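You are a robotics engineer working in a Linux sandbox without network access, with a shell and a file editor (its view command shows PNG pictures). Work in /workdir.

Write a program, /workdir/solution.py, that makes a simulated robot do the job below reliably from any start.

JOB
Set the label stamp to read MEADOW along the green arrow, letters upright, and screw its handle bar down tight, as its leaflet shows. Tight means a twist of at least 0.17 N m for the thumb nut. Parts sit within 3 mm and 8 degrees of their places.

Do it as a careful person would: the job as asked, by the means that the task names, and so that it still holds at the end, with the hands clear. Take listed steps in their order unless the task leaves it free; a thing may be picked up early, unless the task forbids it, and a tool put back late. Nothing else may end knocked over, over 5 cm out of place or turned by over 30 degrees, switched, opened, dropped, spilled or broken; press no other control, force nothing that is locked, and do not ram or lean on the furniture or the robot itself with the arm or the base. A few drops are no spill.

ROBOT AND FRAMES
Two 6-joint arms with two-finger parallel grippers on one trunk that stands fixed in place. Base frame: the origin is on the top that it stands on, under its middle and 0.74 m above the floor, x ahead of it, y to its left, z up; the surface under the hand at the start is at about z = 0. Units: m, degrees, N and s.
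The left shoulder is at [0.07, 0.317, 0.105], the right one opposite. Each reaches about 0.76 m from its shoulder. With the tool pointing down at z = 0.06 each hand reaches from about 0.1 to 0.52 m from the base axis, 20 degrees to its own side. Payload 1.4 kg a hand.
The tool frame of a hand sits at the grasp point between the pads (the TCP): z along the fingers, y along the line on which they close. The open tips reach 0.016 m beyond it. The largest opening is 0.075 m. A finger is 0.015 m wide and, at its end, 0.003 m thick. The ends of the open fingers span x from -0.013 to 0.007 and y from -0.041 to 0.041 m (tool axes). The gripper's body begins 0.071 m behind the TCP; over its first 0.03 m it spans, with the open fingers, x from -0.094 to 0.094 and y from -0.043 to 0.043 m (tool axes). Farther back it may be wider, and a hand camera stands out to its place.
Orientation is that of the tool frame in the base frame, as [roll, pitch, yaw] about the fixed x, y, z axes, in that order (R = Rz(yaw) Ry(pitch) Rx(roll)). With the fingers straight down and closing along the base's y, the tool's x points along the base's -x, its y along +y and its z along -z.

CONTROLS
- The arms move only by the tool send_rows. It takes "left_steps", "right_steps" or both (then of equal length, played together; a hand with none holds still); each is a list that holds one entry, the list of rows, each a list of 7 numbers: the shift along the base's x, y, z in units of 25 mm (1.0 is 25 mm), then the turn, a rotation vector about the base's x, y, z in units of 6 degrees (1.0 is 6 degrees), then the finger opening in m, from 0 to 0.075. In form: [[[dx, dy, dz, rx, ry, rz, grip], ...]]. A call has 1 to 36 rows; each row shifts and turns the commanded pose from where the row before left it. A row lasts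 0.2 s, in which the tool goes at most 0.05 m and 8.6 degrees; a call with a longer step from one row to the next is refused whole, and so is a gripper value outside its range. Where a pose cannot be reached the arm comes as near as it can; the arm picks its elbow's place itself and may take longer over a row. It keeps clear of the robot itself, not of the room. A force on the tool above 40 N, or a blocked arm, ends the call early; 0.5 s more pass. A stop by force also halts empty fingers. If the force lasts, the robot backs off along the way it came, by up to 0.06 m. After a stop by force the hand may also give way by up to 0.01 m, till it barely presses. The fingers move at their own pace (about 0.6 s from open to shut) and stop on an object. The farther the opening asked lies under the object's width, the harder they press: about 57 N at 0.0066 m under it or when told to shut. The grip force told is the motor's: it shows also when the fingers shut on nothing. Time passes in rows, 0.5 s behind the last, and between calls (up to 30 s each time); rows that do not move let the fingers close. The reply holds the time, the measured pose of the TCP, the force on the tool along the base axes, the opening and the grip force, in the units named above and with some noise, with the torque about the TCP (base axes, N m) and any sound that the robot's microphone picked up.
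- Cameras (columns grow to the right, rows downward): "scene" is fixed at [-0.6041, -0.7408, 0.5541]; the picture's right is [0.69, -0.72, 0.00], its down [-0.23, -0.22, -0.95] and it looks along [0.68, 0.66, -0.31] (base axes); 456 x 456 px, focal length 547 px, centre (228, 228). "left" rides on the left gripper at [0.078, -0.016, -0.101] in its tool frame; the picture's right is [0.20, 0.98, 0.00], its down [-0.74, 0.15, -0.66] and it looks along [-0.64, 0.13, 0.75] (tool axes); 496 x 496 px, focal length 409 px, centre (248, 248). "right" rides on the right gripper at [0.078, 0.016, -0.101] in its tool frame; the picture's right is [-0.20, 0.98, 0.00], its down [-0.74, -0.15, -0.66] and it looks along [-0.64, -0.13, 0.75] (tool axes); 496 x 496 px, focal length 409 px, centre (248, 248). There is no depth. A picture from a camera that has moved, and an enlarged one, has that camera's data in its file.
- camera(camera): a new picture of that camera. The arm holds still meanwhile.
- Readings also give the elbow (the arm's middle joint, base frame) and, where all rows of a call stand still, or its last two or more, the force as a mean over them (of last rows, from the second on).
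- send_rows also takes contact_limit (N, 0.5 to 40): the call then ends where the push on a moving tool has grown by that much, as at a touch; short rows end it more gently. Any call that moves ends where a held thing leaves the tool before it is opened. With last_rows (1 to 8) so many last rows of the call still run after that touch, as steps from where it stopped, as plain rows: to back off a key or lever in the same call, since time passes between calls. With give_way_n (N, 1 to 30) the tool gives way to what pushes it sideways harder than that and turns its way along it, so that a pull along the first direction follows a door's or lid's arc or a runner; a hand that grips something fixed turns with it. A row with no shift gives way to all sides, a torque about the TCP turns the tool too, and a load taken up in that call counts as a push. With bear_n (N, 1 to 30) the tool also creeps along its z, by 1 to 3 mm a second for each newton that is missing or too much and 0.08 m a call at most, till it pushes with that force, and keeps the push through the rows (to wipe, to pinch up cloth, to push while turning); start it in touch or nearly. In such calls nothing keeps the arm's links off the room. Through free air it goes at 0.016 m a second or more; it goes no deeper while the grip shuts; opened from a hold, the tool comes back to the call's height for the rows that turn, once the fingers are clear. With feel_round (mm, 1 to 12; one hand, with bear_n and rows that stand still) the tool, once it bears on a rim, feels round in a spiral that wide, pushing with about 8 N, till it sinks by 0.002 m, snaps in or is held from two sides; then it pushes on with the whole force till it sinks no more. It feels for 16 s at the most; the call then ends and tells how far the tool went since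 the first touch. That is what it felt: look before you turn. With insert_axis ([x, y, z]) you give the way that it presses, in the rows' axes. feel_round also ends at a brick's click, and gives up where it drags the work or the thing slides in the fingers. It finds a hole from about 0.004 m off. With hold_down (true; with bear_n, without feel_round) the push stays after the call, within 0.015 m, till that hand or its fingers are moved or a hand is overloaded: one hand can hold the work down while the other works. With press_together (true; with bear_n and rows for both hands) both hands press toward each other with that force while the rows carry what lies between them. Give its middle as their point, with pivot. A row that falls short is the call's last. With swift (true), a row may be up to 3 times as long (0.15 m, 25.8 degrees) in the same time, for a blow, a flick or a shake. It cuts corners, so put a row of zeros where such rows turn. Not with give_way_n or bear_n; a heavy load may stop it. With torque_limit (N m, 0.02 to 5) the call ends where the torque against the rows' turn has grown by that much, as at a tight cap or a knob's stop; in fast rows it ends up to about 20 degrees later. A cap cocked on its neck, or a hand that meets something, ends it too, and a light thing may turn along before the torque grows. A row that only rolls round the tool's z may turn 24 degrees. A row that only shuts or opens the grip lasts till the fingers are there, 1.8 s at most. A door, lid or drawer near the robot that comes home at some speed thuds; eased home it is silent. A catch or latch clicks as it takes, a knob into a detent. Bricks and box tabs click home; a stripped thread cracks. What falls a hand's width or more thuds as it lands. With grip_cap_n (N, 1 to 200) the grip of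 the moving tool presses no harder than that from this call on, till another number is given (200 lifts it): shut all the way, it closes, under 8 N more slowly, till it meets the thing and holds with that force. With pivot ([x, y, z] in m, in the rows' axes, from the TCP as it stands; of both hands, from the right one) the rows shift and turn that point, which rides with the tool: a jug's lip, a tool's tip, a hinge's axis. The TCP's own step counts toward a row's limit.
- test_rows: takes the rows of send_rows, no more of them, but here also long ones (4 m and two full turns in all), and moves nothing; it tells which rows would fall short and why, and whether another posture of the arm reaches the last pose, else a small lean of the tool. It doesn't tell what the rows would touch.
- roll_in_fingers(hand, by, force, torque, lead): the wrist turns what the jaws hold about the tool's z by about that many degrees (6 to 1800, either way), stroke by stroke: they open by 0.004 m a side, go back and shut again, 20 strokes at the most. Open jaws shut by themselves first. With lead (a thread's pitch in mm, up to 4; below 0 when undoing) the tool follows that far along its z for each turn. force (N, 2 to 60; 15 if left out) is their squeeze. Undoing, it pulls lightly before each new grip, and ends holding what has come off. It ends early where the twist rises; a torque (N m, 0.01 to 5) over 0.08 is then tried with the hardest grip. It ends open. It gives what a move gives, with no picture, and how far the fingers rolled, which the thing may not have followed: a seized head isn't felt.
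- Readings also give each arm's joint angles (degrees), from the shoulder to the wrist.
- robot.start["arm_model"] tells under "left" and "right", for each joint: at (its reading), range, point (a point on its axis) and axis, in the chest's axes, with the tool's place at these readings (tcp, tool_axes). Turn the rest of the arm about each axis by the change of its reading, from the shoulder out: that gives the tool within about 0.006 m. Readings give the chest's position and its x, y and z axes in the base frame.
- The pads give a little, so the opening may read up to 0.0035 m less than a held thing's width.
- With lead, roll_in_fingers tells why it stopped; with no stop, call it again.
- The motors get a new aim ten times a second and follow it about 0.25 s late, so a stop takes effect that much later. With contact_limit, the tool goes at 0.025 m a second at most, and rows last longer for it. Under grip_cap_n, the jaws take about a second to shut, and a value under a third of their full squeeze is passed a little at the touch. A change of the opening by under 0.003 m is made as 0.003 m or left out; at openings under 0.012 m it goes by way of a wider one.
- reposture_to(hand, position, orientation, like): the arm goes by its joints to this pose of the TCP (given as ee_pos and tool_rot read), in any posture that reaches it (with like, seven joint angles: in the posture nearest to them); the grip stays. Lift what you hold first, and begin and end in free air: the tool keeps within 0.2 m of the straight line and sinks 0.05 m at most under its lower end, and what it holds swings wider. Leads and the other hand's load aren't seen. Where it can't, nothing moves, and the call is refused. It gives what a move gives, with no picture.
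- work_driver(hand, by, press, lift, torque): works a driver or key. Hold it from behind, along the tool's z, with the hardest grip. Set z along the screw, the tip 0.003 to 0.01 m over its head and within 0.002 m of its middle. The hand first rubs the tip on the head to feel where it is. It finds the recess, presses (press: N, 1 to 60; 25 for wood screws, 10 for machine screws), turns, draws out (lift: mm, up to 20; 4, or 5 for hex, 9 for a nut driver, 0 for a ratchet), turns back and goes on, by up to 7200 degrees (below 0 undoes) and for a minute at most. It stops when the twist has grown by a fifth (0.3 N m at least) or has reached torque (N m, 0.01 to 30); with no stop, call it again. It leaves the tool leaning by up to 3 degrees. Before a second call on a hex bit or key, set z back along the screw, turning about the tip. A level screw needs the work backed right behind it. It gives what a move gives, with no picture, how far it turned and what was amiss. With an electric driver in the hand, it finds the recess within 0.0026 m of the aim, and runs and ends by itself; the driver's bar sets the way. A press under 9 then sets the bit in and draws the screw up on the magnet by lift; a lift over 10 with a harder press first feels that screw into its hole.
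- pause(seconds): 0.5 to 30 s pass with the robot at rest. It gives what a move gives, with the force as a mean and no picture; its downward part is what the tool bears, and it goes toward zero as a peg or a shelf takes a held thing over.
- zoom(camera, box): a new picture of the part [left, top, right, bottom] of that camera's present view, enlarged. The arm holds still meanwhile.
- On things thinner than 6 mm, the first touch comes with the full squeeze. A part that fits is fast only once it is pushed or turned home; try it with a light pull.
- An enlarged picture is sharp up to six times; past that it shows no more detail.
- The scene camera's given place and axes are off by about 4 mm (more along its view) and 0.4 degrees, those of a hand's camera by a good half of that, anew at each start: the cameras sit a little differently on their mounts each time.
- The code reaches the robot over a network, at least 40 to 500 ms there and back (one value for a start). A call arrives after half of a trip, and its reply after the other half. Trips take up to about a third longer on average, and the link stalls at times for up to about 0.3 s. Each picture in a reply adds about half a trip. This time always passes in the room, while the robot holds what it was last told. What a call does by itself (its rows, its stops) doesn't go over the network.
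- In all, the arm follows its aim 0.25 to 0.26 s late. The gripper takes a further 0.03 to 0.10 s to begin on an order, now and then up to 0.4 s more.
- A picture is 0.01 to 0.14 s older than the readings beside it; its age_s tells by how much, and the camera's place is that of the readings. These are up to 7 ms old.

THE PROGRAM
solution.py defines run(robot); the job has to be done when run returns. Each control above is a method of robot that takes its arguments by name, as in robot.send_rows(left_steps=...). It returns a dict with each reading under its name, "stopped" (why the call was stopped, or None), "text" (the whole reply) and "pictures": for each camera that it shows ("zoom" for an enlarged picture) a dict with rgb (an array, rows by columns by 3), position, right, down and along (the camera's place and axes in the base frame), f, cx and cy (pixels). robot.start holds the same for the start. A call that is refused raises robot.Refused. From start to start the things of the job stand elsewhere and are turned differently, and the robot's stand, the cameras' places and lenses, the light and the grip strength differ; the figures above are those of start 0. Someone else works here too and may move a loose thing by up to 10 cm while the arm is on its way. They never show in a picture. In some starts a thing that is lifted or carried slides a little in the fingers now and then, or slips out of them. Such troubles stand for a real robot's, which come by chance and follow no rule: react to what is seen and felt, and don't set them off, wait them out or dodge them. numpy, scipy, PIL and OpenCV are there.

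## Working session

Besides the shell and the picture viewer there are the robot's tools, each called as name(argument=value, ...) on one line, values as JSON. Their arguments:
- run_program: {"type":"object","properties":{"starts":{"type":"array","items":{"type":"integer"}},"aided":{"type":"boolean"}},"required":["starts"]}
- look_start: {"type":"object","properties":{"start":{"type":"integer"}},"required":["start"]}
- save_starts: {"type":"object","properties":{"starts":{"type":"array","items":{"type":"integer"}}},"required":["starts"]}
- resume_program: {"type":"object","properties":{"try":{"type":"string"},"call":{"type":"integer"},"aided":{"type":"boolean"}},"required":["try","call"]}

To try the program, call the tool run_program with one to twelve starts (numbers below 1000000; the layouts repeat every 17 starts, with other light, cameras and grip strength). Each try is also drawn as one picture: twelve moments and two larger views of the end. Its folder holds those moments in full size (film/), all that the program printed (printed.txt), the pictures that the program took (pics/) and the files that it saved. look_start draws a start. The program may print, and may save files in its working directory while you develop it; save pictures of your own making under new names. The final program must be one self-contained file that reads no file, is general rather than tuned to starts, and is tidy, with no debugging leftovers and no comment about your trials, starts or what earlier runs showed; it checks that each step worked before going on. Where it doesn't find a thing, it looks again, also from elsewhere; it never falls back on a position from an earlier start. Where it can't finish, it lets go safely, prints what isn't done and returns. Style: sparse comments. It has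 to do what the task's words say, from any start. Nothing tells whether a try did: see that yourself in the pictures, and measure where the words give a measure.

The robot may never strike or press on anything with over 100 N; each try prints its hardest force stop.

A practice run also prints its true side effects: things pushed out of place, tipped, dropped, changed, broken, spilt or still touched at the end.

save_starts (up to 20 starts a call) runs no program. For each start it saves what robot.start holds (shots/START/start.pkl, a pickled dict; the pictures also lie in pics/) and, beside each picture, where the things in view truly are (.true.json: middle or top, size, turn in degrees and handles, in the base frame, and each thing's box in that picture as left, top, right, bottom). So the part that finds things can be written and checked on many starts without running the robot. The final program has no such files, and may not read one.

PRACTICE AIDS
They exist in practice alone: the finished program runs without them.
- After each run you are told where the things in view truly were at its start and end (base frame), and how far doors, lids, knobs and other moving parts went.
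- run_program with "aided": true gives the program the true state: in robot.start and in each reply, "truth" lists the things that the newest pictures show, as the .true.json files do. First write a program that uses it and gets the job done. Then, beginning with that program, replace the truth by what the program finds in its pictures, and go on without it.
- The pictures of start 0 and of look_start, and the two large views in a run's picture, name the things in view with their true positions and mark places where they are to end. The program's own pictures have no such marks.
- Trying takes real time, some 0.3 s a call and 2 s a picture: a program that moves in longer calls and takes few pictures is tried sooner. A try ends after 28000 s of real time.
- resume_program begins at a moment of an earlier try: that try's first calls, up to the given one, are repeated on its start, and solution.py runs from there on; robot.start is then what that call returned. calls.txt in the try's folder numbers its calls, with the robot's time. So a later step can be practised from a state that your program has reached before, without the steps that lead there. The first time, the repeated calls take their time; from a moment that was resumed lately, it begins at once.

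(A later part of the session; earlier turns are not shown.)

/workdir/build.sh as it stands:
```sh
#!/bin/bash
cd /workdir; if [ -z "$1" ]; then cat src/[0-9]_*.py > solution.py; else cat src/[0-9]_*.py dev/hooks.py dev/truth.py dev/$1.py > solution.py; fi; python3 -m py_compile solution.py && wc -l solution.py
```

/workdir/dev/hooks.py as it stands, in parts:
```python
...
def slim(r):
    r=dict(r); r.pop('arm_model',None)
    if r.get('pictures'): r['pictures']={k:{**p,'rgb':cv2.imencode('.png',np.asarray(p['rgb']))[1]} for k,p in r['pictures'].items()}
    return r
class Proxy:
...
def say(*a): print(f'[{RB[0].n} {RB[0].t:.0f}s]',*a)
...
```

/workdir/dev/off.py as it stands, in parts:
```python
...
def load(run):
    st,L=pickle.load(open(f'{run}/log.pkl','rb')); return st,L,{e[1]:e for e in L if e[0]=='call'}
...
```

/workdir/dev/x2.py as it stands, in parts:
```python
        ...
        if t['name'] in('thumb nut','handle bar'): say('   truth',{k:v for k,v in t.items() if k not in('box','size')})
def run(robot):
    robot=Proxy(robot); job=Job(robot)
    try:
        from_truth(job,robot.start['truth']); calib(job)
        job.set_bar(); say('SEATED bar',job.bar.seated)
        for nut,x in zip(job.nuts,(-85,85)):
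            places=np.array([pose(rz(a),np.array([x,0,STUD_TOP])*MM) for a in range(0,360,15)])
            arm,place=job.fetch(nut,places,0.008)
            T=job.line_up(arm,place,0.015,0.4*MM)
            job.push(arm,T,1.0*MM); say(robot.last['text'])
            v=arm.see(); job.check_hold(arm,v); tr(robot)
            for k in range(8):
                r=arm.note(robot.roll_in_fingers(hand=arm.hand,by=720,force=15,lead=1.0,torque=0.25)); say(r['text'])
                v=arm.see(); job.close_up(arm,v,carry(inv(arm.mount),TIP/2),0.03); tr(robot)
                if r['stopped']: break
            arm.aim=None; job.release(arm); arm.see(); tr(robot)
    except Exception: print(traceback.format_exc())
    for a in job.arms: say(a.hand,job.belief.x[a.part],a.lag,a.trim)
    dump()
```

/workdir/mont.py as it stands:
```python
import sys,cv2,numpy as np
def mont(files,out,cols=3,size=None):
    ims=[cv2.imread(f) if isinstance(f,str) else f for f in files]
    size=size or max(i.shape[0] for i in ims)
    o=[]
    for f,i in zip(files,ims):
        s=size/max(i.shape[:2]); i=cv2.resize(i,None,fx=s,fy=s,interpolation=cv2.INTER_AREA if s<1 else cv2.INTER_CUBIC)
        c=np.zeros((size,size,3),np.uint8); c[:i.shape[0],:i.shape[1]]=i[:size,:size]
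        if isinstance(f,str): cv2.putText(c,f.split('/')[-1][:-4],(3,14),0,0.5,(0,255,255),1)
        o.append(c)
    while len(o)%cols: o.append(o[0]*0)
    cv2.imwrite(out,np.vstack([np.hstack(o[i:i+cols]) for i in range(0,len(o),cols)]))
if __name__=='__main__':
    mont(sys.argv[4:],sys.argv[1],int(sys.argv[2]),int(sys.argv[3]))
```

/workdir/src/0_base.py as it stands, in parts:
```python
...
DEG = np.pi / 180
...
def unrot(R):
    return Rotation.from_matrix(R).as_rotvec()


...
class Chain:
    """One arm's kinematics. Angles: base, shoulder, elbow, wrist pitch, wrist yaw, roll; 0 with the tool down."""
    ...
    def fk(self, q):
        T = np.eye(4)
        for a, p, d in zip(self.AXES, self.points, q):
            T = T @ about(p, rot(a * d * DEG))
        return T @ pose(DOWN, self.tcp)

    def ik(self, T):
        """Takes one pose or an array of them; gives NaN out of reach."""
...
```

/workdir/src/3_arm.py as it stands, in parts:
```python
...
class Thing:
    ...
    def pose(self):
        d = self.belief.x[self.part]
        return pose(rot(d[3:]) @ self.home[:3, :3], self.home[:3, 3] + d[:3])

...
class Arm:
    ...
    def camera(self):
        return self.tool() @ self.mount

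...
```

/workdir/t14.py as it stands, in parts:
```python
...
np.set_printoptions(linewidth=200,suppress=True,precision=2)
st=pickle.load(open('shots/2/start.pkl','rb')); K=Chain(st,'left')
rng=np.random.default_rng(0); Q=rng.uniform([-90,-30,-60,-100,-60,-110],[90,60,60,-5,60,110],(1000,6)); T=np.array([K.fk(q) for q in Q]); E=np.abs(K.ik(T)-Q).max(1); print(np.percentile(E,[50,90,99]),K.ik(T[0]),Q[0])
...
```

run_program(starts=[5,2], aided=true)

```text
start 5: the program ran to its end; ended at 151 s after 82 calls; force stops 0; side effects: none; picture: runs/010_start5/film.png
truly, at the start (base frame, m): letter block middle [0.389, 0.112, 0.017], turned -179.0 degrees; letter block middle [0.125, 0.169, 0.017], turned 179.0 degrees; letter block middle [0.177, 0.073, 0.017], turned 81.0 degrees; letter block middle [0.404, 0.003, 0.017], turned 74.0 degrees; letter block middle [0.376, 0.389, 0.017], turned 3.0 degrees; letter block middle [0.394, 0.046, 0.017], turned 97.0 degrees; handle bar middle [0.302, -0.242, 0.032], turned 100.0 degrees; thumb nut middle [0.229, -0.208, 0.007], turned -63.0 degrees; thumb nut middle [0.224, 0.135, 0.007], turned -151.0 degrees; letter holder middle [0.287, 0.305, 0.009], turned -90.0 degrees; stamp frame middle [0.302, 0.06, 0.044], turned -90.0 degrees; stamp leaflet middle [0.56, 0.014, 0.133], turned -89.0 degrees
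truly, at the end (base frame, m): letter block middle [0.389, 0.112, 0.017], turned -179.0 degrees; letter block middle [0.125, 0.169, 0.017], turned 179.0 degrees; letter block middle [0.177, 0.073, 0.017], turned 81.0 degrees; letter block middle [0.404, 0.003, 0.017], turned 74.0 degrees; letter block middle [0.376, 0.389, 0.017], turned 3.0 degrees; letter block middle [0.394, 0.046, 0.017], turned 97.0 degrees; handle bar middle [0.302, 0.06, 0.077], turned 90.0 degrees; thumb nut middle [0.173, -0.219, 0.007], turned -61.0 degrees; thumb nut middle [0.224, 0.135, 0.007], turned -151.0 degrees; stamp frame middle [0.302, 0.06, 0.044], turned -90.0 degrees; letter holder middle [0.287, 0.305, 0.009], turned -90.0 degrees; stamp leaflet middle [0.56, 0.014, 0.133], turned -89.0 degrees
3]
[57 98s] see r frame ok 0.95 n171 [ 0.2 -0.8 -1.1 -0.2 -0.  -0.2]
[61 110s] settle 3 moves [ 1.8  1.3 -0.8  0.7 -0.8  0. ] -> [-0.2 -0.6 -7.2 -0.5  0.3 -0. ]
[62 110s] hold handle bar 0.98 w28.5 [-0.2  0.   0.2] [-0.1 -0.6  0. ]
[62 110s] see r frame ok 0.88 n146 [-1.3  0.9  0.9  0.   0.4 -0.1]
[69 120s] settle 7 moves [ 0.2  0.1 -6.1 -0.6  0.6 -0.1] -> [ 0.7  0.9 -5.9 -0.5  0.4 -0. ]
[70 120s] hold handle bar 0.98 w28.5 [-0.  0. -0.] [-0.  0. -0.]
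[70 120s] see r frame ok 0.90 n151 [ 0.4  0.6 -0.3 -0.1  0.  -0. ]
[72 123s] settle 2 moves [ 1.2  0.5 -6.1 -0.6  0.3 -0.1] -> [ 0.2 -0.5 -6.1 -0.8  0.4  0. ]
[73 123s] hold handle bar 0.98 w28.5 [ 0.1 -0.  -0.2] [-0.1  0.1 -0. ]
[73 123s] see r frame ok 0.86 n146 [ 0.1  0.  -0.4 -0.2  0.1 -0. ]
[73 123s] settle 0 moves [ 0.3 -0.5 -6.5 -0.8  0.4 -0. ] -> [ 0.3 -0.5 -6.5 -0.8  0.4 -0. ]
[77 141s] push short 3.2 calls 4 [0.6, 1.6, 1.2]
[80 144s] see r handle bar ok 0.91 n139 [ 2.1 -2.  -3.1  1.6 -0.2 -0.1]
[80 144s] SEATED bar False
[80 144s] PLAN thumb nut right at [ 0.23 -0.21  0.01] up [0. 0. 1.] head -3 lean 0 ('stop', array([0.14, 0.  ]), array([0., 0., 1.])) 0.7s
[82 151s] see r thumb nut FAIL 0.07 n70 [32.   7.3  0.8  0.1 -0.1  0. ]
[82 151s] SETBACK the thumb nut is not where it was
Traceback (most recent call last):
  File "solution.py", line 1198, in run
    arm,place=job.fetch(nut,places,0.008)
              ~~~~~~~~~^^^^^^^^^^^^^^^^^^
  File "solution.py", line 1038, in fetch
    self.pick(arm, thing, k)
    ~~~~~~~~~^^^^^^^^^^^^^^^
  File "solution.py", line 1002, in pick
    self.confirm(arm, thing, planned)
    ~~~~~~~~~~~~^^^^^^^^^^^^^^^^^^^^^
  File "solution.py", line 991, in confirm
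    raise Setback(f"the {thing.name} is not where it was")
<run_path>.Setback: the thumb nut is not where it was

[82 151s] left [-0.11 -0.85  0.9  -0.66 -0.9  -1.25  0.   -0.04  0.18 -0.12 -0.02  0.   -0.05 -0.    0.   -0.01 -0.08 -0.04 -0.   -0.   -0.    0.   -0.   -0.   -0.01  0.    0.    0.    0.    0.   -0.    0.   -0.  ] [[ 0.42  1.21  0.79  0.75  0.86  0.83]
 [-0.46 -1.32 -1.1  -0.7  -0.85 -0.86]] [[0. 0. 0. 0. 0. 0.]
 [0. 0. 0. 0. 0. 0.]]
[82 151s] right [-0.42  1.26 -1.25  2.91 -2.57  3.27  0.    0.22 -0.15 -0.37 -0.01  0.   -0.    0.   -0.   -0.01 -0.03 -0.01  0.    0.    0.   -0.   -0.   -0.    0.   -0.   -0.    0.01 -0.01  0.    0.01 -0.    0.  ] [[ 0.41  1.12  0.77  0.64  0.83  0.79]
 [-0.45 -1.48 -1.17 -0.8  -0.9  -0.8 ]] [[ 0.07  0.    0.03 -0.26 -0.13  0.02]
 [-0.05 -0.53  0.01 -0.6  -0.08 -0.06]]

start 2: the program ran to its end; ended at 385 s after 139 calls; force stops 0; side effects: none; picture: runs/010_start2/film.png
truly, at the start (base frame, m): letter block middle [0.205, 0.003, 0.017], turned 96.0 degrees; letter block middle [0.46, 0.027, 0.017], turned 151.0 degrees; letter block middle [0.236, -0.105, 0.017], turned -167.0 degrees; letter block middle [0.426, 0.115, 0.017], turned -166.0 degrees; letter block middle [0.448, 0.171, 0.017], turned -62.0 degrees; letter block middle [0.257, 0.024, 0.017], turned 179.0 degrees; handle bar middle [0.268, -0.411, 0.032], turned 102.0 degrees; thumb nut middle [0.278, -0.226, 0.007], turned 141.0 degrees; thumb nut middle [0.485, -0.295, 0.007], turned 165.0 degrees; letter holder middle [0.337, 0.205, 0.009], turned -90.0 degrees; stamp frame middle [0.352, -0.04, 0.044], turned -90.0 degrees; stamp leaflet middle [0.615, -0.042, 0.133], turned -88.0 degrees; toy lantern middle [0.242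, -0.611, 0.049], turned -90.0 degrees
truly, at the end (base frame, m): letter block middle [0.205, 0.003, 0.017], turned 96.0 degrees; letter block middle [0.46, 0.027, 0.017], turned 151.0 degrees; letter block middle [0.236, -0.105, 0.017], turned -167.0 degrees; letter block middle [0.426, 0.115, 0.017], turned -166.0 degrees; letter block middle [0.448, 0.171, 0.017], turned -62.0 degrees; letter block middle [0.257, 0.024, 0.017], turned 179.0 degrees; handle bar middle [0.352, -0.04, 0.077], turned -90.0 degrees; thumb nut middle [0.352, 0.045, 0.07], turned -15.0 degrees; thumb nut middle [0.352, -0.125, 0.069], turned -85.0 degrees; stamp frame middle [0.352, -0.04, 0.044], turned -90.0 degrees; stamp leaflet middle [0.615, -0.042, 0.133], turned -88.0 degrees; letter holder middle [0.337, 0.205, 0.009], turned -90.0 degrees; coir tablet middle [0.317, 0.77, 0.01], turned -90.0 degrees; plant feed carton middle [0.392, 0.765, 0.01], turned -82.0 degrees
: [0.02, 0.01, -0.03]
right_grip_width: 0.0749
right_grasp_force: 0.1
right_joint angles: [37.6, 17.3, 0.0, 98.5, 58.0, 87.0, -53.6]
right_elbow: [0.138, -0.2399, 0.3571]
chest position: [-0.0, 0.0, 0.1049]
chest axes: [[1.0, 0.0, 0.0], [0.0, 1.0, 0.0], [0.0, 0.0, 1.0]]
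fingers rolled: 27.0
strokes: 3
stopped: the twist at the wrist rose to the torque asked for
[137 382s]    truth {'name': 'handle bar', 'centre': [0.352, -0.04, 0.077], 'yaw': -90.0, 'tilt': 0, 'foot_top_z': [0.045, 0.109]}
[137 382s]    truth {'name': 'thumb nut', 'centre': [0.352, 0.045, 0.07], 'yaw': -15.0, 'tilt': 0, 'foot_top_z': [0.063, 0.077]}
[137 382s]    truth {'name': 'thumb nut', 'centre': [0.352, -0.125, 0.069], 'yaw': -85.0, 'tilt': 0, 'foot_top_z': [0.062, 0.076]}
Traceback (most recent call last):
  File "solution.py", line 1206, in run
    arm.aim=None; job.release(arm); arm.see(); tr(robot)
                  ~~~~~~~~~~~^^^^^
  File "solution.py", line 1020, in release
    arm.grip(arm.width + 0.016)
    ~~~~~~~~^^^^^^^^^^^^^^^^^^^
  File "solution.py", line 725, in grip
    self.send([self.q if self.aim is None else self.aim] * 2, **options)
    ~~~~~~~~~^^^^^^^^^^^^^^^^^^^^^^^^^^^^^^^^^^^^^^^^^^^^^^^^^^^^^^^^^^^
  File "solution.py", line 638, in send
    reply = self.note(self.robot.send_rows(**{self.hand + "_steps": [rows[i:i + 36]]}, **options))
                      ~~~~~~~~~~~~~~~~~~~~^^^^^^^^^^^^^^^^^^^^^^^^^^^^^^^^^^^^^^^^^^^^^^^^^^^^^^^
  File "solution.py", line 1109, in call
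    r=f(**k); s.n+=1; s.t=r.get('t',s.t); s.last=r
Refused: 0.0909 is not a number from 0 to 0.075

[138 384s] left [ 0.07  0.28  0.31  0.51  1.12  0.86  0.   -0.16  0.08  0.06  0.    0.   -0.03  0.   -0.   -0.01 -0.01 -0.02  0.   -0.    0.    0.   -0.    0.   -0.   -0.   -0.    0.    0.    0.    0.    0.   -0.  ] [[ 0.52  1.2   0.7   0.71  0.85  0.84]
 [-0.42 -1.31 -1.1  -0.64 -0.85 -0.9 ]] [[0. 0. 0. 0. 0. 0.]
 [0. 0. 0. 0. 0. 0.]]
[138 384s] right [-0.37  1.44 -0.82  3.23 -0.93 -0.34  0.   -0.03 -0.06  0.14  0.03  0.   -0.02 -0.   -0.01 -0.   -0.07 -0.09  0.01  0.    0.   -0.   -0.01 -0.   -0.   -0.    0.    0.   -0.    0.    0.    0.   -0.  ] [[ 0.41  1.22  0.79  0.75  0.74  0.75]
 [-0.43 -1.37 -1.3  -0.76 -0.85 -0.78]] [[ 0.34  0.    0.07 -0.23  0.09 -0.07]
 [-0.22 -0.6   0.37  0.05 -0.29  0.19]]
```

```bash
cd /workdir && grep -v -E "^(right_|left_|chest|t:)" runs/010_start2/printed.txt | sed -n '28,200p' | cut -c1-220; grep -E "^right_(ee_pos|contact|wrist|grip|tool)" runs/010_start2/printed.txt | paste - - - - - | cut -c1-250; sed -n 25,60p runs/010_start5/printed.txt
```

```text
[51 94s] hold handle bar 0.88 w28.5 [ 0.1  0.  -0. ] [ 0.  -0.1  0. ]
[51 94s] see r frame ok 0.90 n80 [-0.  -0.2 -0.2 -0.  -0.1  0. ]
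[51 94s] settle 0 moves [ 0.1 -0.4 -4.1 -0.1 -0.4  0. ] -> [ 0.1 -0.4 -4.1 -0.1 -0.4  0. ]
[52 100s] push short -3.9 calls 1 [2.4, 1.9, 3.6]
[55 103s] see r handle bar ok 0.94 n152 [-2.2 -2.8 -7.9 -1.1  0.5  0.3]
[55 103s] SEATED bar False
[55 103s] PLAN thumb nut right at [ 0.28 -0.23  0.01] up [0. 0. 1.] head 96 lean 0 goal 0.2s
[57 110s] see r thumb nut ok 0.72 n96 [ 2.4  1.   0.7 -0.1 -0.1 -2.6]
[59 114s] see r thumb nut ok 0.89 n96 [-0.1  0.3  0.2  0.3  0.  -0.4]
[59 114s] settle 0 moves [ 0.4 -0.2  1.1  0.3 -0.4  0. ] -> [ 0.4 -0.2  1.1  0.3 -0.4  0. ]
[63 119s] hold thumb nut 0.90 w24.0 [ 1.1 -0.1 -1.9] [-0.7  0.2 -0. ]
[67 131s] hold thumb nut 0.87 w24.0 [ 0.1  0.  -0.1] [ 0.   0.1 -0. ]
[67 131s] see r frame ok 0.98 n87 [-2.2 -1.2  1.1 -0.5  0.3  0.2]
[75 146s] settle 7 moves [-0.5  0.7 -2.4  0.4  0.1  0.1] -> [-0.5 -0.3 -3.  -0.1  0.1  0.1]
[77 146s] hold thumb nut 0.85 w24.0 [ 0.1  0.  -0.1] [ 0.   0.1 -0. ]
[77 146s] see r frame ok 0.98 n51 [-0.7  0.1  0.3  0.1 -0.   0.1]
[83 157s] settle 6 moves [-0.6  0.3 -2.9 -0.1 -0.1  0.2] -> [ 0.   0.  -2.8 -0.2  0.2 -0. ]
[85 157s] hold thumb nut 0.82 w24.0 [-0. -0.  0.] [-0.1 -0.1 -0. ]
[85 157s] see r frame ok 0.98 n51 [-0.5 -0.2  0.7  0.1 -0.2  0.2]
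[88 163s] settle 3 moves [-0.4  0.5 -2.4 -0.2  0.2  0.1] -> [-0.  -0.3 -5.1 -0.2  0.4 -0. ]
[90 163s] hold thumb nut 0.85 w24.0 [-0. -0.  0.] [ 0.  0. -0.]
[90 163s] see r frame ok 0.98 n51 [-0.   0.6  1.1  0.1 -0.1 -0.1]
[93 170s] settle 3 moves [ 0.6 -0.3 -4.3 -0.2  0.2 -0.1] -> [ 0.2 -0.1 -4.7 -0.3  0.2  0. ]
[95 170s] hold thumb nut 0.84 w24.0 [ 0. -0. -0.] [ 0.1  0.  -0. ]
[95 170s] see r frame ok 0.98 n48 [-0.5 -1.3 -0.3 -0.2 -0.1  0.1]
[96 173s] settle 1 moves [-1.   0.4 -5.  -0.4  0.2  0.2] -> [-0.8  0.1 -4.7 -0.4  0.2  0.1]
[97 175s] push short -4.4 calls 1 [2.7, 2.4, 0.9]
[97 175s] t: 175.3
right joints allow a turn about the tool's z of: [10.0, -70.0]
[99 175s] hold thumb nut 0.98 w24.0 [0. 0. 0.] [-0.1 -0.1  0. ]
[99 175s]    truth {'name': 'handle bar', 'centre': [0.352, -0.041, 0.077], 'yaw': -90.0, 'tilt': 0, 'foot_top_z': [0.045, 0.109]}
[99 175s]    truth {'name': 'thumb nut', 'centre': [0.353, 0.045, 0.074], 'yaw': -16.0, 'tilt': 1, 'foot_top_z': [0.067, 0.081]}
[99 175s]    truth {'name': 'thumb nut', 'centre': [0.485, -0.295, 0.007], 'yaw': 165.0, 'tilt': 0, 'foot_top_z': [0.0, 0.014]}
[100 196s] STOPPED roll_in_fingers the arm has no room for the strokes
[100 196s] t: 196.0
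fingers rolled: 2.0
strokes: 2
stopped: the arm has no room for the strokes
[102 196s]    truth {'name': 'handle bar', 'centre': [0.353, -0.04, 0.077], 'yaw': -90.0, 'tilt': 0, 'foot_top_z': [0.045, 0.109]}
[102 196s]    truth {'name': 'thumb nut', 'centre': [0.353, 0.045, 0.07], 'yaw': -15.0, 'tilt': 0, 'foot_top_z': [0.063, 0.077]}
[102 196s]    truth {'name': 'thumb nut', 'centre': [0.485, -0.295, 0.007], 'yaw': 165.0, 'tilt': 0, 'foot_top_z': [0.0, 0.014]}
[106 205s]    truth {'name': 'handle bar', 'centre': [0.353, -0.041, 0.077], 'yaw': -90.0, 'tilt': 0, 'foot_top_z': [0.045, 0.109]}
[106 205s]    truth {'name': 'thumb nut', 'centre': [0.353, 0.045, 0.07], 'yaw': -15.0, 'tilt': 0, 'foot_top_z': [0.063, 0.077]}
[106 205s]    truth {'name': 'thumb nut', 'centre': [0.485, -0.295, 0.007], 'yaw': 165.0, 'tilt': 0, 'foot_top_z': [0.0, 0.014]}
[106 205s] PLAN thumb nut right at [ 0.48 -0.29  0.01] up [0. 0. 1.] head 90 lean 0 goal 0.2s
[109 218s] see r thumb nut ok 0.84 n97 [ 2.7  5.6 -1.5 -0.  -0.2  4.8]
[111 222s] see r thumb nut ok 0.97 n96 [-0.4  0.9 -0.6  0.3 -0.1  1.5]
[112 224s] settle 1 moves [ 0.8 -1.  -1.9 -0.   0.5 -0.3] -> [ 0.7 -0.5 -1.5 -1.1  0.5 -0.1]
[116 228s] hold thumb nut 0.95 w24.0 [ 0.  -0.  -1.3] [-0.1  0.4  0. ]
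[119 233s] hold thumb nut 0.93 w24.0 [ 0.1  0.  -0.2] [-0.  -0.1 -0. ]
[119 233s] see r frame ok 0.99 n76 [ 0.1  1.4 -0.1 -0.4 -0.   0. ]
[123 241s] settle 3 moves [-0.1  1.4 -3.4  0.1 -0.3  0.1] -> [-0.5 -0.4 -3.3 -0.2 -0.   0. ]
[125 241s] hold thumb nut 0.93 w24.0 [ 0.1  0.  -0.1] [ 0.1 -0.1 -0. ]
[125 241s] see r frame ok 0.99 n68 [ 0.6  0.8  0.3 -0.1  0.  -0.1]
[126 244s] settle 1 moves [ 0.  -0.9 -3.3 -0.3 -0.  -0.1] -> [-0.6 -0.3 -3.4 -0.3 -0.   0.1]
[128 244s] hold thumb nut 0.95 w24.0 [-0. -0.  0.] [-0.1  0.   0. ]
[128 244s] see r frame ok 1.00 n65 [-0.4 -0.2  0.5 -0.1 -0.1  0.1]
[128 244s] settle 0 moves [-0.7  0.1 -3.1 -0.2 -0.1  0.1] -> [-0.7  0.1 -3.1 -0.2 -0.1  0.1]
[129 248s] push short -5.1 calls 1 [2.1, 0.9, 1.7]
[129 248s] t: 247.6
right joints allow a turn about the tool's z of: [220.0, -20.0]
[131 248s] hold thumb nut 0.90 w24.0 [ 0.  0. -0.] [ 0. -0. -0.]
[131 248s]    truth {'name': 'handle bar', 'centre': [0.352, -0.041, 0.078], 'yaw': -90.0, 'tilt': 0, 'foot_top_z': [0.045, 0.11]}
[131 248s]    truth {'name': 'thumb nut', 'centre': [0.352, 0.044, 0.071], 'yaw': -15.0, 'tilt': 0, 'foot_top_z': [0.063, 0.078]}
[131 248s]    truth {'name': 'thumb nut', 'centre': [0.352, -0.126, 0.071], 'yaw': -151.0, 'tilt': 0, 'foot_top_z': [0.063, 0.078]}
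[132 308s] t: 308.5
fingers rolled: 621.0
strokes: 8
[134 308s]    truth {'name': 'handle bar', 'centre': [0.353, -0.039, 0.077], 'yaw': -90.0, 'tilt': 0, 'foot_top_z': [0.045, 0.109]}
[134 308s]    truth {'name': 'thumb nut', 'centre': [0.352, 0.046, 0.07], 'yaw': -15.0, 'tilt': 0, 'foot_top_z': [0.063, 0.077]}
[134 308s]    truth {'name': 'thumb nut', 'centre': [0.352, -0.124, 0.069], 'yaw': -82.0, 'tilt': 0, 'foot_top_z': [0.062, 0.076]}
[135 382s] STOPPED roll_in_fingers the twist at the wrist rose to the torque asked for
[135 382s] t: 382.1
fingers rolled: 27.0
strokes: 3
stopped: the twist at the wrist rose to the torque asked for
[137 382s]    truth {'name': 'handle bar', 'centre': [0.352, -0.04, 0.077], 'yaw': -90.0, 'tilt': 0, 'foot_top_z': [0.045, 0.109]}
[137 382s]    truth {'name': 'thumb nut', 'centre': [0.352, 0.045, 0.07], 'yaw': -15.0, 'tilt': 0, 'foot_top_z': [0.063, 0.077]}
[137 382s]    truth {'name': 'thumb nut', 'centre': [0.352, -0.125, 0.069], 'yaw': -85.0, 'tilt': 0, 'foot_top_z': [0.062, 0.076]}
Traceback (most recent call last):
  File "solution.py", line 1206, in run
    arm.aim=None; job.release(arm); arm.see(); tr(robot)
                  ~~~~~~~~~~~^^^^^
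  File "solution.py", line 1020, in release
    arm.grip(arm.width + 0.016)
    ~~~~~~~~^^^^^^^^^^^^^^^^^^^
  File "solution.py", line 725, in grip
    self.send([self.q if self.aim is None else self.aim] * 2, **options)
    ~~~~~~~~~^^^^^^^^^^^^^^^^^^^^^^^^^^^^^^^^^^^^^^^^^^^^^^^^^^^^^^^^^^^
  File "solution.py", line 638, in send
    reply = self.note(self.robot.send_rows(**{self.hand + "_steps": [rows[i:i + 36]]}, **options))
                      ~~~~~~~~~~~~~~~~~~~~^^^^^^^^^^^^^^^^^^^^^^^^^^^^^^^^^^^^^^^^^^^^^^^^^^^^^^^
  File "solution.py", line 1109, in call
    r=f(**k); s.n+=1; s.t=r.get('t',s.t); s.last=r
Refused: 0.0909 is not a number from 0 to 0.075

[138 384s] left [ 0.07  0.28  0.31  0.51  1.12  0.86  0.   -0.16  0.08  0.06  0.    0.   -0.03  0.   -0.   -0.01 -0.01 -0.02  0.   -0.    0.    0.   -0.    0.   -0.   -0.   -0.    0.    0.    0.    0.    0.   -0.  ] [[ 0
 [-0.42 -1.31 -1.1  -0.64 -0.85 -0.9 ]] [[0. 0. 0. 0. 0. 0.]
 [0. 0. 0. 0. 0. 0.]]
[138 384s] right [-0.37  1.44 -0.82  3.23 -0.93 -0.34  0.   -0.03 -0.06  0.14  0.03  0.   -0.02 -0.   -0.01 -0.   -0.07 -0.09  0.01  0.    0.   -0.   -0.01 -0.   -0.   -0.    0.    0.   -0.    0.    0.    0.   -0.  ] [[ 
 [-0.43 -1.37 -1.3  -0.76 -0.85 -0.78]] [[ 0.34  0.    0.07 -0.23  0.09 -0.07]
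 [-0.22 -0.6   0.37  0.05 -0.29  0.19]]
right_ee_pos: [0.3474, 0.0553, 0.0905]	right_tool_rot: [177.0, -2.0, 120.8]	right_contact_force: [2.7, 2.4, 0.9]	right_wrist_torque: [-0.01, 0.01, 0.01]	right_grip_width: 0.024
right_ee_pos: [0.3481, 0.0548, 0.0812]	right_tool_rot: [176.8, -3.1, 108.7]	right_contact_force: [3.0, 2.2, 1.2]	right_wrist_torque: [-0.07, 0.06, 0.01]	right_grip_width: 0.0238
right_ee_pos: [0.3495, -0.1154, 0.0867]	right_tool_rot: [-175.5, 1.7, -44.2]	right_contact_force: [2.1, 0.9, 1.7]	right_wrist_torque: [-0.07, 0.12, 0.07]	right_grip_width: 0.024
right_ee_pos: [0.3515, -0.1167, 0.0838]	right_tool_rot: [174.9, -1.3, 125.9]	right_contact_force: [0.4, 0.9, 1.0]	right_wrist_torque: [-0.04, 0.0, -0.02]	right_grip_width: 0.0378
right_ee_pos: [0.3499, -0.1107, 0.0611]	right_tool_rot: [-176.8, 6.1, -88.4]	right_contact_force: [1.6, 0.8, -0.3]	right_wrist_torque: [0.02, 0.01, -0.03]	right_grip_width: 0.0749
[39 59s] hold handle bar 0.96 w28.5 [ 0.1 -1.4 -0.5] [-0.8  0.8 -0.1]
[41 64s] hold handle bar 0.95 w28.5 [ 0.  -0.1  0.6] [ 0.1 -0.8 -0.3]
[41 64s] see r frame ok 0.91 n190 [ 0.2 -1.4 -3.8 -0.3 -0.   0.1]
[45 71s] settle 3 moves [ 1.9  2.  -0.1  0.8 -0.4 -0.1] -> [ 0.2  0.2 -3.  -0.2  0.2  0.1]
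[46 71s] hold handle bar 0.95 w28.5 [-0. -0.  0.] [-0.1 -0.1 -0. ]
[46 71s] see r frame ok 0.94 n187 [-0.5 -0.4 -0.3 -0.1  0.3  0.2]
[49 75s] settle 3 moves [-0.3  0.5 -3.2 -0.2  0.3  0.2] -> [-0.1 -0.4 -2.6 -0.4  0.3  0. ]
[50 75s] hold handle bar 0.95 w28.5 [-0.  0.  0.] [ 0.  0. -0.]
[50 75s] see r frame ok 0.92 n186 [ 0.2 -0.  -0.7 -0.1  0.2  0.1]
[50 75s] settle 0 moves [-0.1 -0.6 -3.  -0.4  0.3  0.1] -> [-0.1 -0.6 -3.  -0.4  0.3  0.1]
[54 94s] push short 4.6 calls 4 [1.5, 2.8, 3.8]
[57 98s] hold handle bar 0.96 w28.5 [ 2.6 -0.5 -1.8] [ 3.  10.4 -1.3]
[57 98s] see r frame ok 0.95 n171 [ 0.2 -0.8 -1.1 -0.2 -0.  -0.2]
[61 110s] settle 3 moves [ 1.8  1.3 -0.8  0.7 -0.8  0. ] -> [-0.2 -0.6 -7.2 -0.5  0.3 -0. ]
[62 110s] hold handle bar 0.98 w28.5 [-0.2  0.   0.2] [-0.1 -0.6  0. ]
[62 110s] see r frame ok 0.88 n146 [-1.3  0.9  0.9  0.   0.4 -0.1]
[69 120s] settle 7 moves [ 0.2  0.1 -6.1 -0.6  0.6 -0.1] -> [ 0.7  0.9 -5.9 -0.5  0.4 -0. ]
[70 120s] hold handle bar 0.98 w28.5 [-0.  0. -0.] [-0.  0. -0.]
[70 120s] see r frame ok 0.90 n151 [ 0.4  0.6 -0.3 -0.1  0.  -0. ]
[72 123s] settle 2 moves [ 1.2  0.5 -6.1 -0.6  0.3 -0.1] -> [ 0.2 -0.5 -6.1 -0.8  0.4  0. ]
[73 123s] hold handle bar 0.98 w28.5 [ 0.1 -0.  -0.2] [-0.1  0.1 -0. ]
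[73 123s] see r frame ok 0.86 n146 [ 0.1  0.  -0.4 -0.2  0.1 -0. ]
[73 123s] settle 0 moves [ 0.3 -0.5 -6.5 -0.8  0.4 -0. ] -> [ 0.3 -0.5 -6.5 -0.8  0.4 -0. ]
[77 141s] push short 3.2 calls 4 [0.6, 1.6, 1.2]
[80 144s] see r handle bar ok 0.91 n139 [ 2.1 -2.  -3.1  1.6 -0.2 -0.1]
[80 144s] SEATED bar False
[80 144s] PLAN thumb nut right at [ 0.23 -0.21  0.01] up [0. 0. 1.] head -3 lean 0 ('stop', array([0.14, 0.  ]), array([0., 0., 1.])) 0.7s
[82 151s] see r thumb nut FAIL 0.07 n70 [32.   7.3  0.8  0.1 -0.1  0. ]
[82 151s] SETBACK the thumb nut is not where it was
Traceback (most recent call last):
  File "solution.py", line 1198, in run
    arm,place=job.fetch(nut,places,0.008)
              ~~~~~~~~~^^^^^^^^^^^^^^^^^^
  File "solution.py", line 1038, in fetch
    self.pick(arm, thing, k)
    ~~~~~~~~~^^^^^^^^^^^^^^^
```

View /workdir/runs/010_start2/film.png

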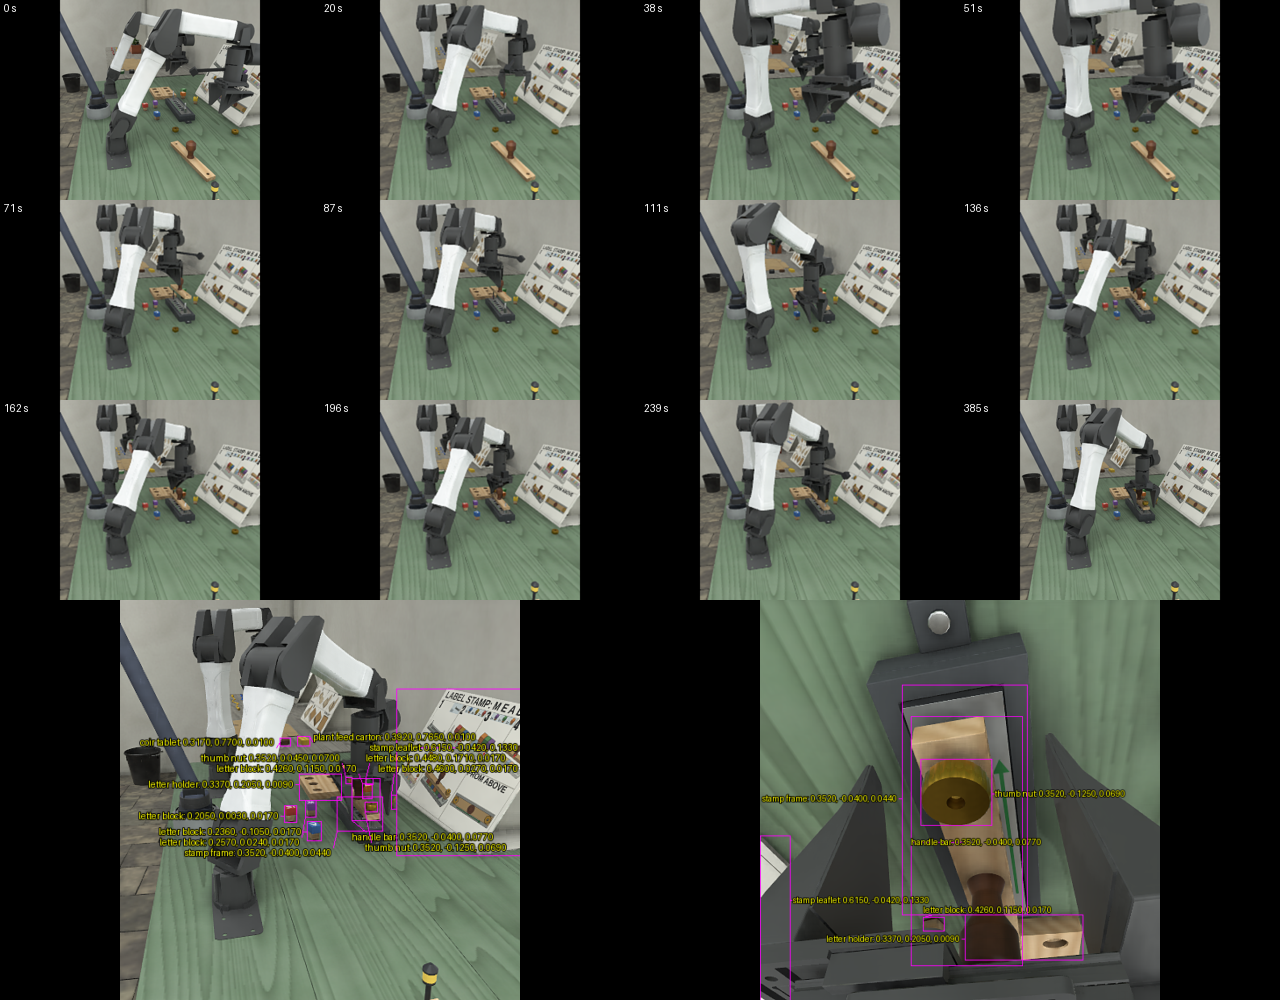

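```bash
cd /workdir && ls runs/010_start2/pics | tail -32 | grep png; cd runs/010_start2/pics; python3 ../../../mont.py ../../../p.png 4 400 $(ls *.png | tail -12)
```

```text
135_right.png
137_right.png
142_right.png
143_zoom.png
145_right.png
146_zoom.png
152_right.png
153_zoom.png
155_right.png
156_zoom.png
158_right.png
159_zoom.png
162_right.png
163_zoom.png
166_right.png
167_zoom.png
```

View /workdir/p.png

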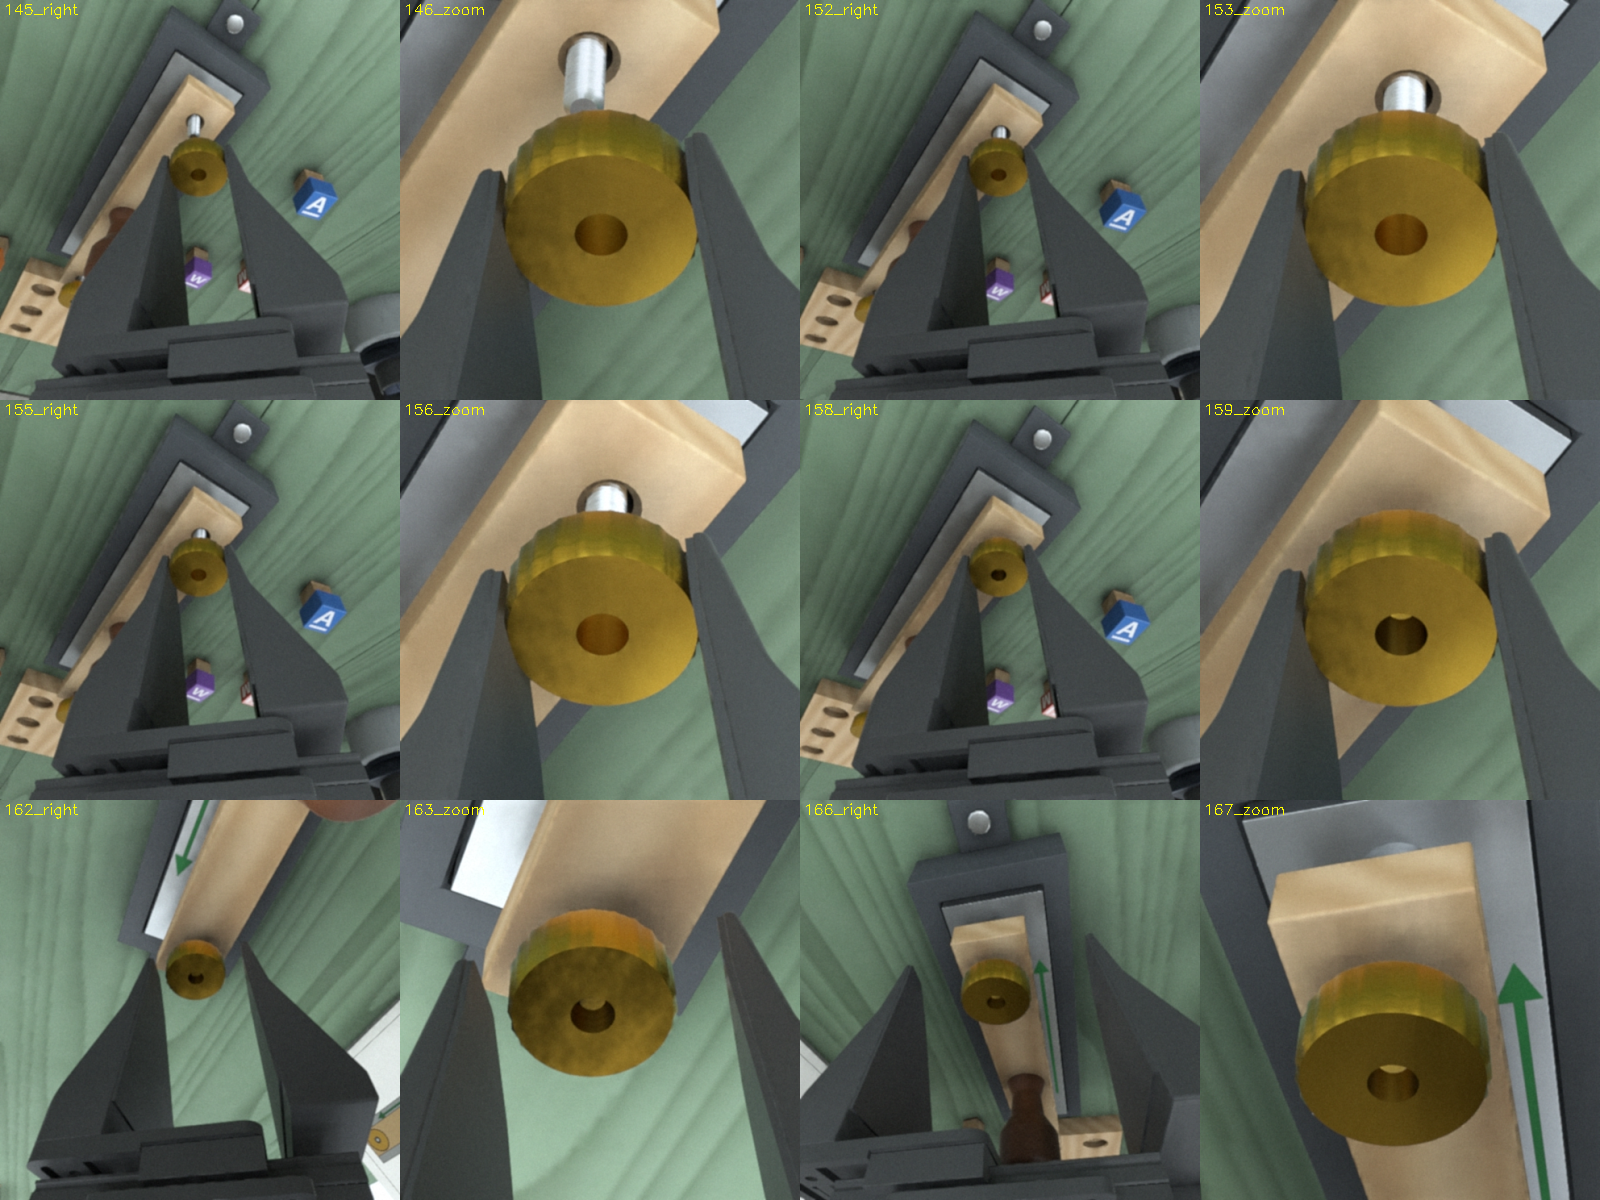

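```bash
cd /workdir && python3 - <<'E'
import pickle
st=pickle.load(open('shots/2/start.pkl','rb'))
fake={'arm_model':st['arm_model'],'chest position':st['chest position']}
import json
open('dev/x3.py','w').write('FAKE='+repr(json.loads(json.dumps(fake,default=lambda a:a.tolist())))+'''
def run(robot):
    robot=Proxy(robot); K=Chain(FAKE,'right'); h='right'
    def rq(r): return K.ik(pose(Rotation.from_euler('xyz',r[h+'_tool_rot'],degrees=True).as_matrix(),r[h+'_ee_pos']))
    def nut():
        robot.camera(camera=h); return [(t['centre'],t['yaw']) for t in robot.truth if t['name']=='thumb nut' and t['centre'][1]<0]
    S={}
    def go(steps,**o):
        rows=[]
        for aim,g,per in steps:
            A,B=K.fk(S['aim']),K.fk(aim); d=aim[5]-S['aim'][5]
            if per:
                n=int(abs(d)/per)+1; rows+=[[0,0,0,*(A[:3,2]*-d/n/6).tolist(),g]]*n
            else: rows.append(np.r_[(B-A)[:3,3]/.025,unrot(B[:3,:3]@A[:3,:3].T)/DEG/6,g].tolist())
            S['aim']=aim
        r=robot.send_rows(right_steps=[rows],**o); q=rq(r); S['q']=q
        say('q',q,'lag',S['aim']-q,'p',r[h+'_ee_pos'],'F',r[h+'_contact_force'],'T',r[h+'_wrist_torque'],'w',r[h+'_grip_width'],r[h+'_grasp_force'],r.get('sound',''),[l for l in r['text'].split('\\n') if 'sound' in l or 'heard' in l])
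        return r
    def reaim():
        S['aim']=S['q'].copy(); T=K.fk(S['aim'])
        r=robot.reposture_to(hand=h,position=T[:3,3].tolist(),orientation=Rotation.from_matrix(T[:3,:3]).as_euler('xyz',degrees=True).tolist()); S['q']=rq(r); say('reaim',S['q']-S['aim'])
    try:
        S['q']=rq(robot.start); reaim(); q0=S['aim'].copy(); at=lambda r:np.r_[q0[:5],r]
        say(q0,nut())
        go([(at(-100),0,23)]); say(nut())
        for k in range(16):
            go([(at(-100),.032,0),(at(100),.032,23)])
            go([(at(100),0,0)],grip_cap_n=10)
            r=go([(at(-100),0,23)],torque_limit=0.1); say(nut())
            if r['stopped']: say(r['text']); break
        reaim(); r0=S['aim'][5]
        go([(at(r0),.032,0)]); go([(at(100),.032,23)])
        r0=100
        for F in (10,20,35,57):
            go([(at(r0),.032,0)]); go([(at(r0),0,0)],grip_cap_n=F); say('GRIP',F)
            for k in range(12):
                r0-=3; go([(at(r0),0,23)])
                if k%3==2: say(nut())
            r0=S['q'][5]; go([(at(r0),0,23)]); say(nut())
    except Exception: print(traceback.format_exc())
''')
E
./build.sh x3; python3 -c "
import json
for t in json.load(open('/workdir/shots/5/pics/000_scene.true.json'))['things']:
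    if t['name'] in('stamp frame','handle bar','thumb nut'): print(t)"
```

```text
1227 solution.py
{'name': 'handle bar', 'centre': [0.302, -0.242, 0.032], 'size': [0.2, 0.03, 0.064], 'yaw': 100.0, 'tilt': 0, 'foot_top_z': [0.0, 0.064], 'box': [309, 280, 373, 335]}
{'name': 'thumb nut', 'centre': [0.229, -0.208, 0.007], 'size': [0.024, 0.024, 0.014], 'yaw': -63.0, 'tilt': 0, 'foot_top_z': [0.0, 0.014], 'box': [307, 324, 321, 338]}
{'name': 'thumb nut', 'centre': [0.224, 0.135, 0.007], 'size': [0.024, 0.024, 0.014], 'yaw': -151.0, 'tilt': 0, 'foot_top_z': [0.0, 0.014], 'box': [194, 189, 207, 202]}
{'name': 'stamp frame', 'centre': [0.302, 0.06, 0.044], 'size': [0.2, 0.044, 0.055], 'yaw': -90.0, 'tilt': 0, 'foot_top_z': [0.016, 0.071], 'box': [215, 154, 296, 243]}
```

resume_program(try="010_start2", call=129, aided=true)

```text
start 2: the program ran to its end; ended at 348 s after 50 calls; force stops 0; side effects: stamp nut is still touched; picture: runs/011_start2/film.png
truly, at the start (base frame, m): letter block middle [0.205, 0.003, 0.017], turned 96.0 degrees; letter block middle [0.46, 0.027, 0.017], turned 151.0 degrees; letter block middle [0.236, -0.105, 0.017], turned -167.0 degrees; letter block middle [0.426, 0.115, 0.017], turned -166.0 degrees; letter block middle [0.448, 0.171, 0.017], turned -62.0 degrees; letter block middle [0.257, 0.024, 0.017], turned 179.0 degrees; handle bar middle [0.268, -0.411, 0.032], turned 102.0 degrees; thumb nut middle [0.278, -0.226, 0.007], turned 141.0 degrees; thumb nut middle [0.485, -0.295, 0.007], turned 165.0 degrees; letter holder middle [0.337, 0.205, 0.009], turned -90.0 degrees; stamp frame middle [0.352, -0.04, 0.044], turned -90.0 degrees; stamp leaflet middle [0.615, -0.042, 0.133], turned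 -88.0 degrees; toy lantern middle [0.242, -0.611, 0.049], turned -90.0 degrees
truly, at the end (base frame, m): letter block middle [0.205, 0.003, 0.017], turned 96.0 degrees; letter block middle [0.46, 0.027, 0.017], turned 151.0 degrees; letter block middle [0.236, -0.105, 0.017], turned -167.0 degrees; letter block middle [0.448, 0.171, 0.017], turned -62.0 degrees; letter block middle [0.257, 0.024, 0.017], turned 179.0 degrees; handle bar middle [0.352, -0.04, 0.078], turned -90.0 degrees; thumb nut middle [0.352, 0.045, 0.07], turned -15.0 degrees; thumb nut middle [0.352, -0.125, 0.065], turned -158.0 degrees; stamp frame middle [0.352, -0.04, 0.044], turned -90.0 degrees; stamp leaflet middle [0.615, -0.042, 0.133], turned -88.0 degrees; moss tin middle [0.157, 0.765, 0.01], turned -70.0 degrees; letter holder middle [0.337, 0.205, 0.009], turned -90.0 degrees; plant feed carton middle [0.392, 0.765, 0.01], turned -82.0 degrees
4   8.5  -25.55   2.99 -79.62] lag [ 14.76  -3.44   3.09  -0.9   -0.76 -20.38] p [0.3477, -0.1153, 0.0846] F [1.1, -0.4, 1.9] T [0.04, -0.06, 0.01] w 0.0243 11.3  []
[44 338s] [([0.352, -0.126, 0.065], -41.0)]
[45 342s] q [ 38.13  11.28  11.19 -26.05   1.76  94.06] lag [ 0.6  -0.68  0.4  -0.4   0.47  5.94] p [0.3507, -0.121, 0.0847] F [2.2, 1.1, 1.0] T [-0.03, 0.0, 0.02] w 0.0323 0.0  []
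[46 343s] q [ 38.2   11.27  11.39 -26.11   1.8   99.51] lag [ 0.53 -0.67  0.2  -0.34  0.44  0.49] p [0.3528, -0.1181, 0.0841] F [3.3, 0.9, 0.6] T [-0.01, 0.03, -0.03] w 0.024 9.9  []
[47 346s] STOPPED send_rows stopped in row 7 (right hand): the torque grew by the amount asked; the commanded pose is now the measured one
[47 346s] q [ 29.01  21.13  -1.58 -23.18   2.64 -15.31] lag [  9.72 -10.53  13.17  -3.27  -0.4  -84.69] p [0.3471, -0.1188, 0.0839] F [-0.6, 0.8, -1.1] T [-0.07, 0.0, -0.05] w 0.0243 11.6  []
[48 346s] [([0.353, -0.125, 0.065], -157.0)]
[48 346s] t: 345.9
left_ee_pos: [0.2064, 0.5106, 0.2048]
left_tool_rot: [179.7, 10.1, -124.8]
left_contact_force: [-0.3, 0.0, 0.4]
left_wrist_torque: [-0.01, -0.01, -0.01]
left_grip_width: 0.075
left_grasp_force: 0.1
left_joint angles: [-55.0, -0.3, 0.0, 85.5, 84.7, 90.4, 0.2]
left_elbow: [0.0711, 0.3152, 0.369]
right_ee_pos: [0.3471, -0.1188, 0.0839]
right_tool_rot: [176.5, 2.8, -166.3]
right_contact_force: [-0.6, 0.8, -1.1]
right_wrist_torque: [-0.07, 0.0, -0.05]
right_grip_width: 0.0243
right_grasp_force: 11.6
right_joint angles: [29.0, 21.2, 0.0, 88.4, 66.8, 87.3, 15.3]
right_elbow: [0.1611, -0.2442, 0.351]
right joints allow a turn about the tool's z of: [110.0, -130.0]
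chest position: [-0.0, 0.0, 0.1049]
chest axes: [[1.0, 0.0, 0.0], [0.0, 1.0, 0.0], [0.0, 0.0, 1.0]]
stopped in row 7 (right hand): the torque grew by the amount asked; the commanded pose is now the measured one
[49 347s] reaim [-0.04  0.01  0.02 -0.02  0.39  1.63]
Traceback (most recent call last):
  File "solution.py", line 1219, in run
    go([(at(r0),.032,0)]); go([(at(100),.032,23)])
    ~~^^^^^^^^^^^^^^^^^^^
  File "solution.py", line 1203, in go
    r=robot.send_rows(right_steps=[rows],**o); q=rq(r); S['q']=q
  File "solution.py", line 1109, in call
    r=f(**k); s.n+=1; s.t=r.get('t',s.t); s.last=r
Refused: row 1 steps farther than a row can; nothing moved
```

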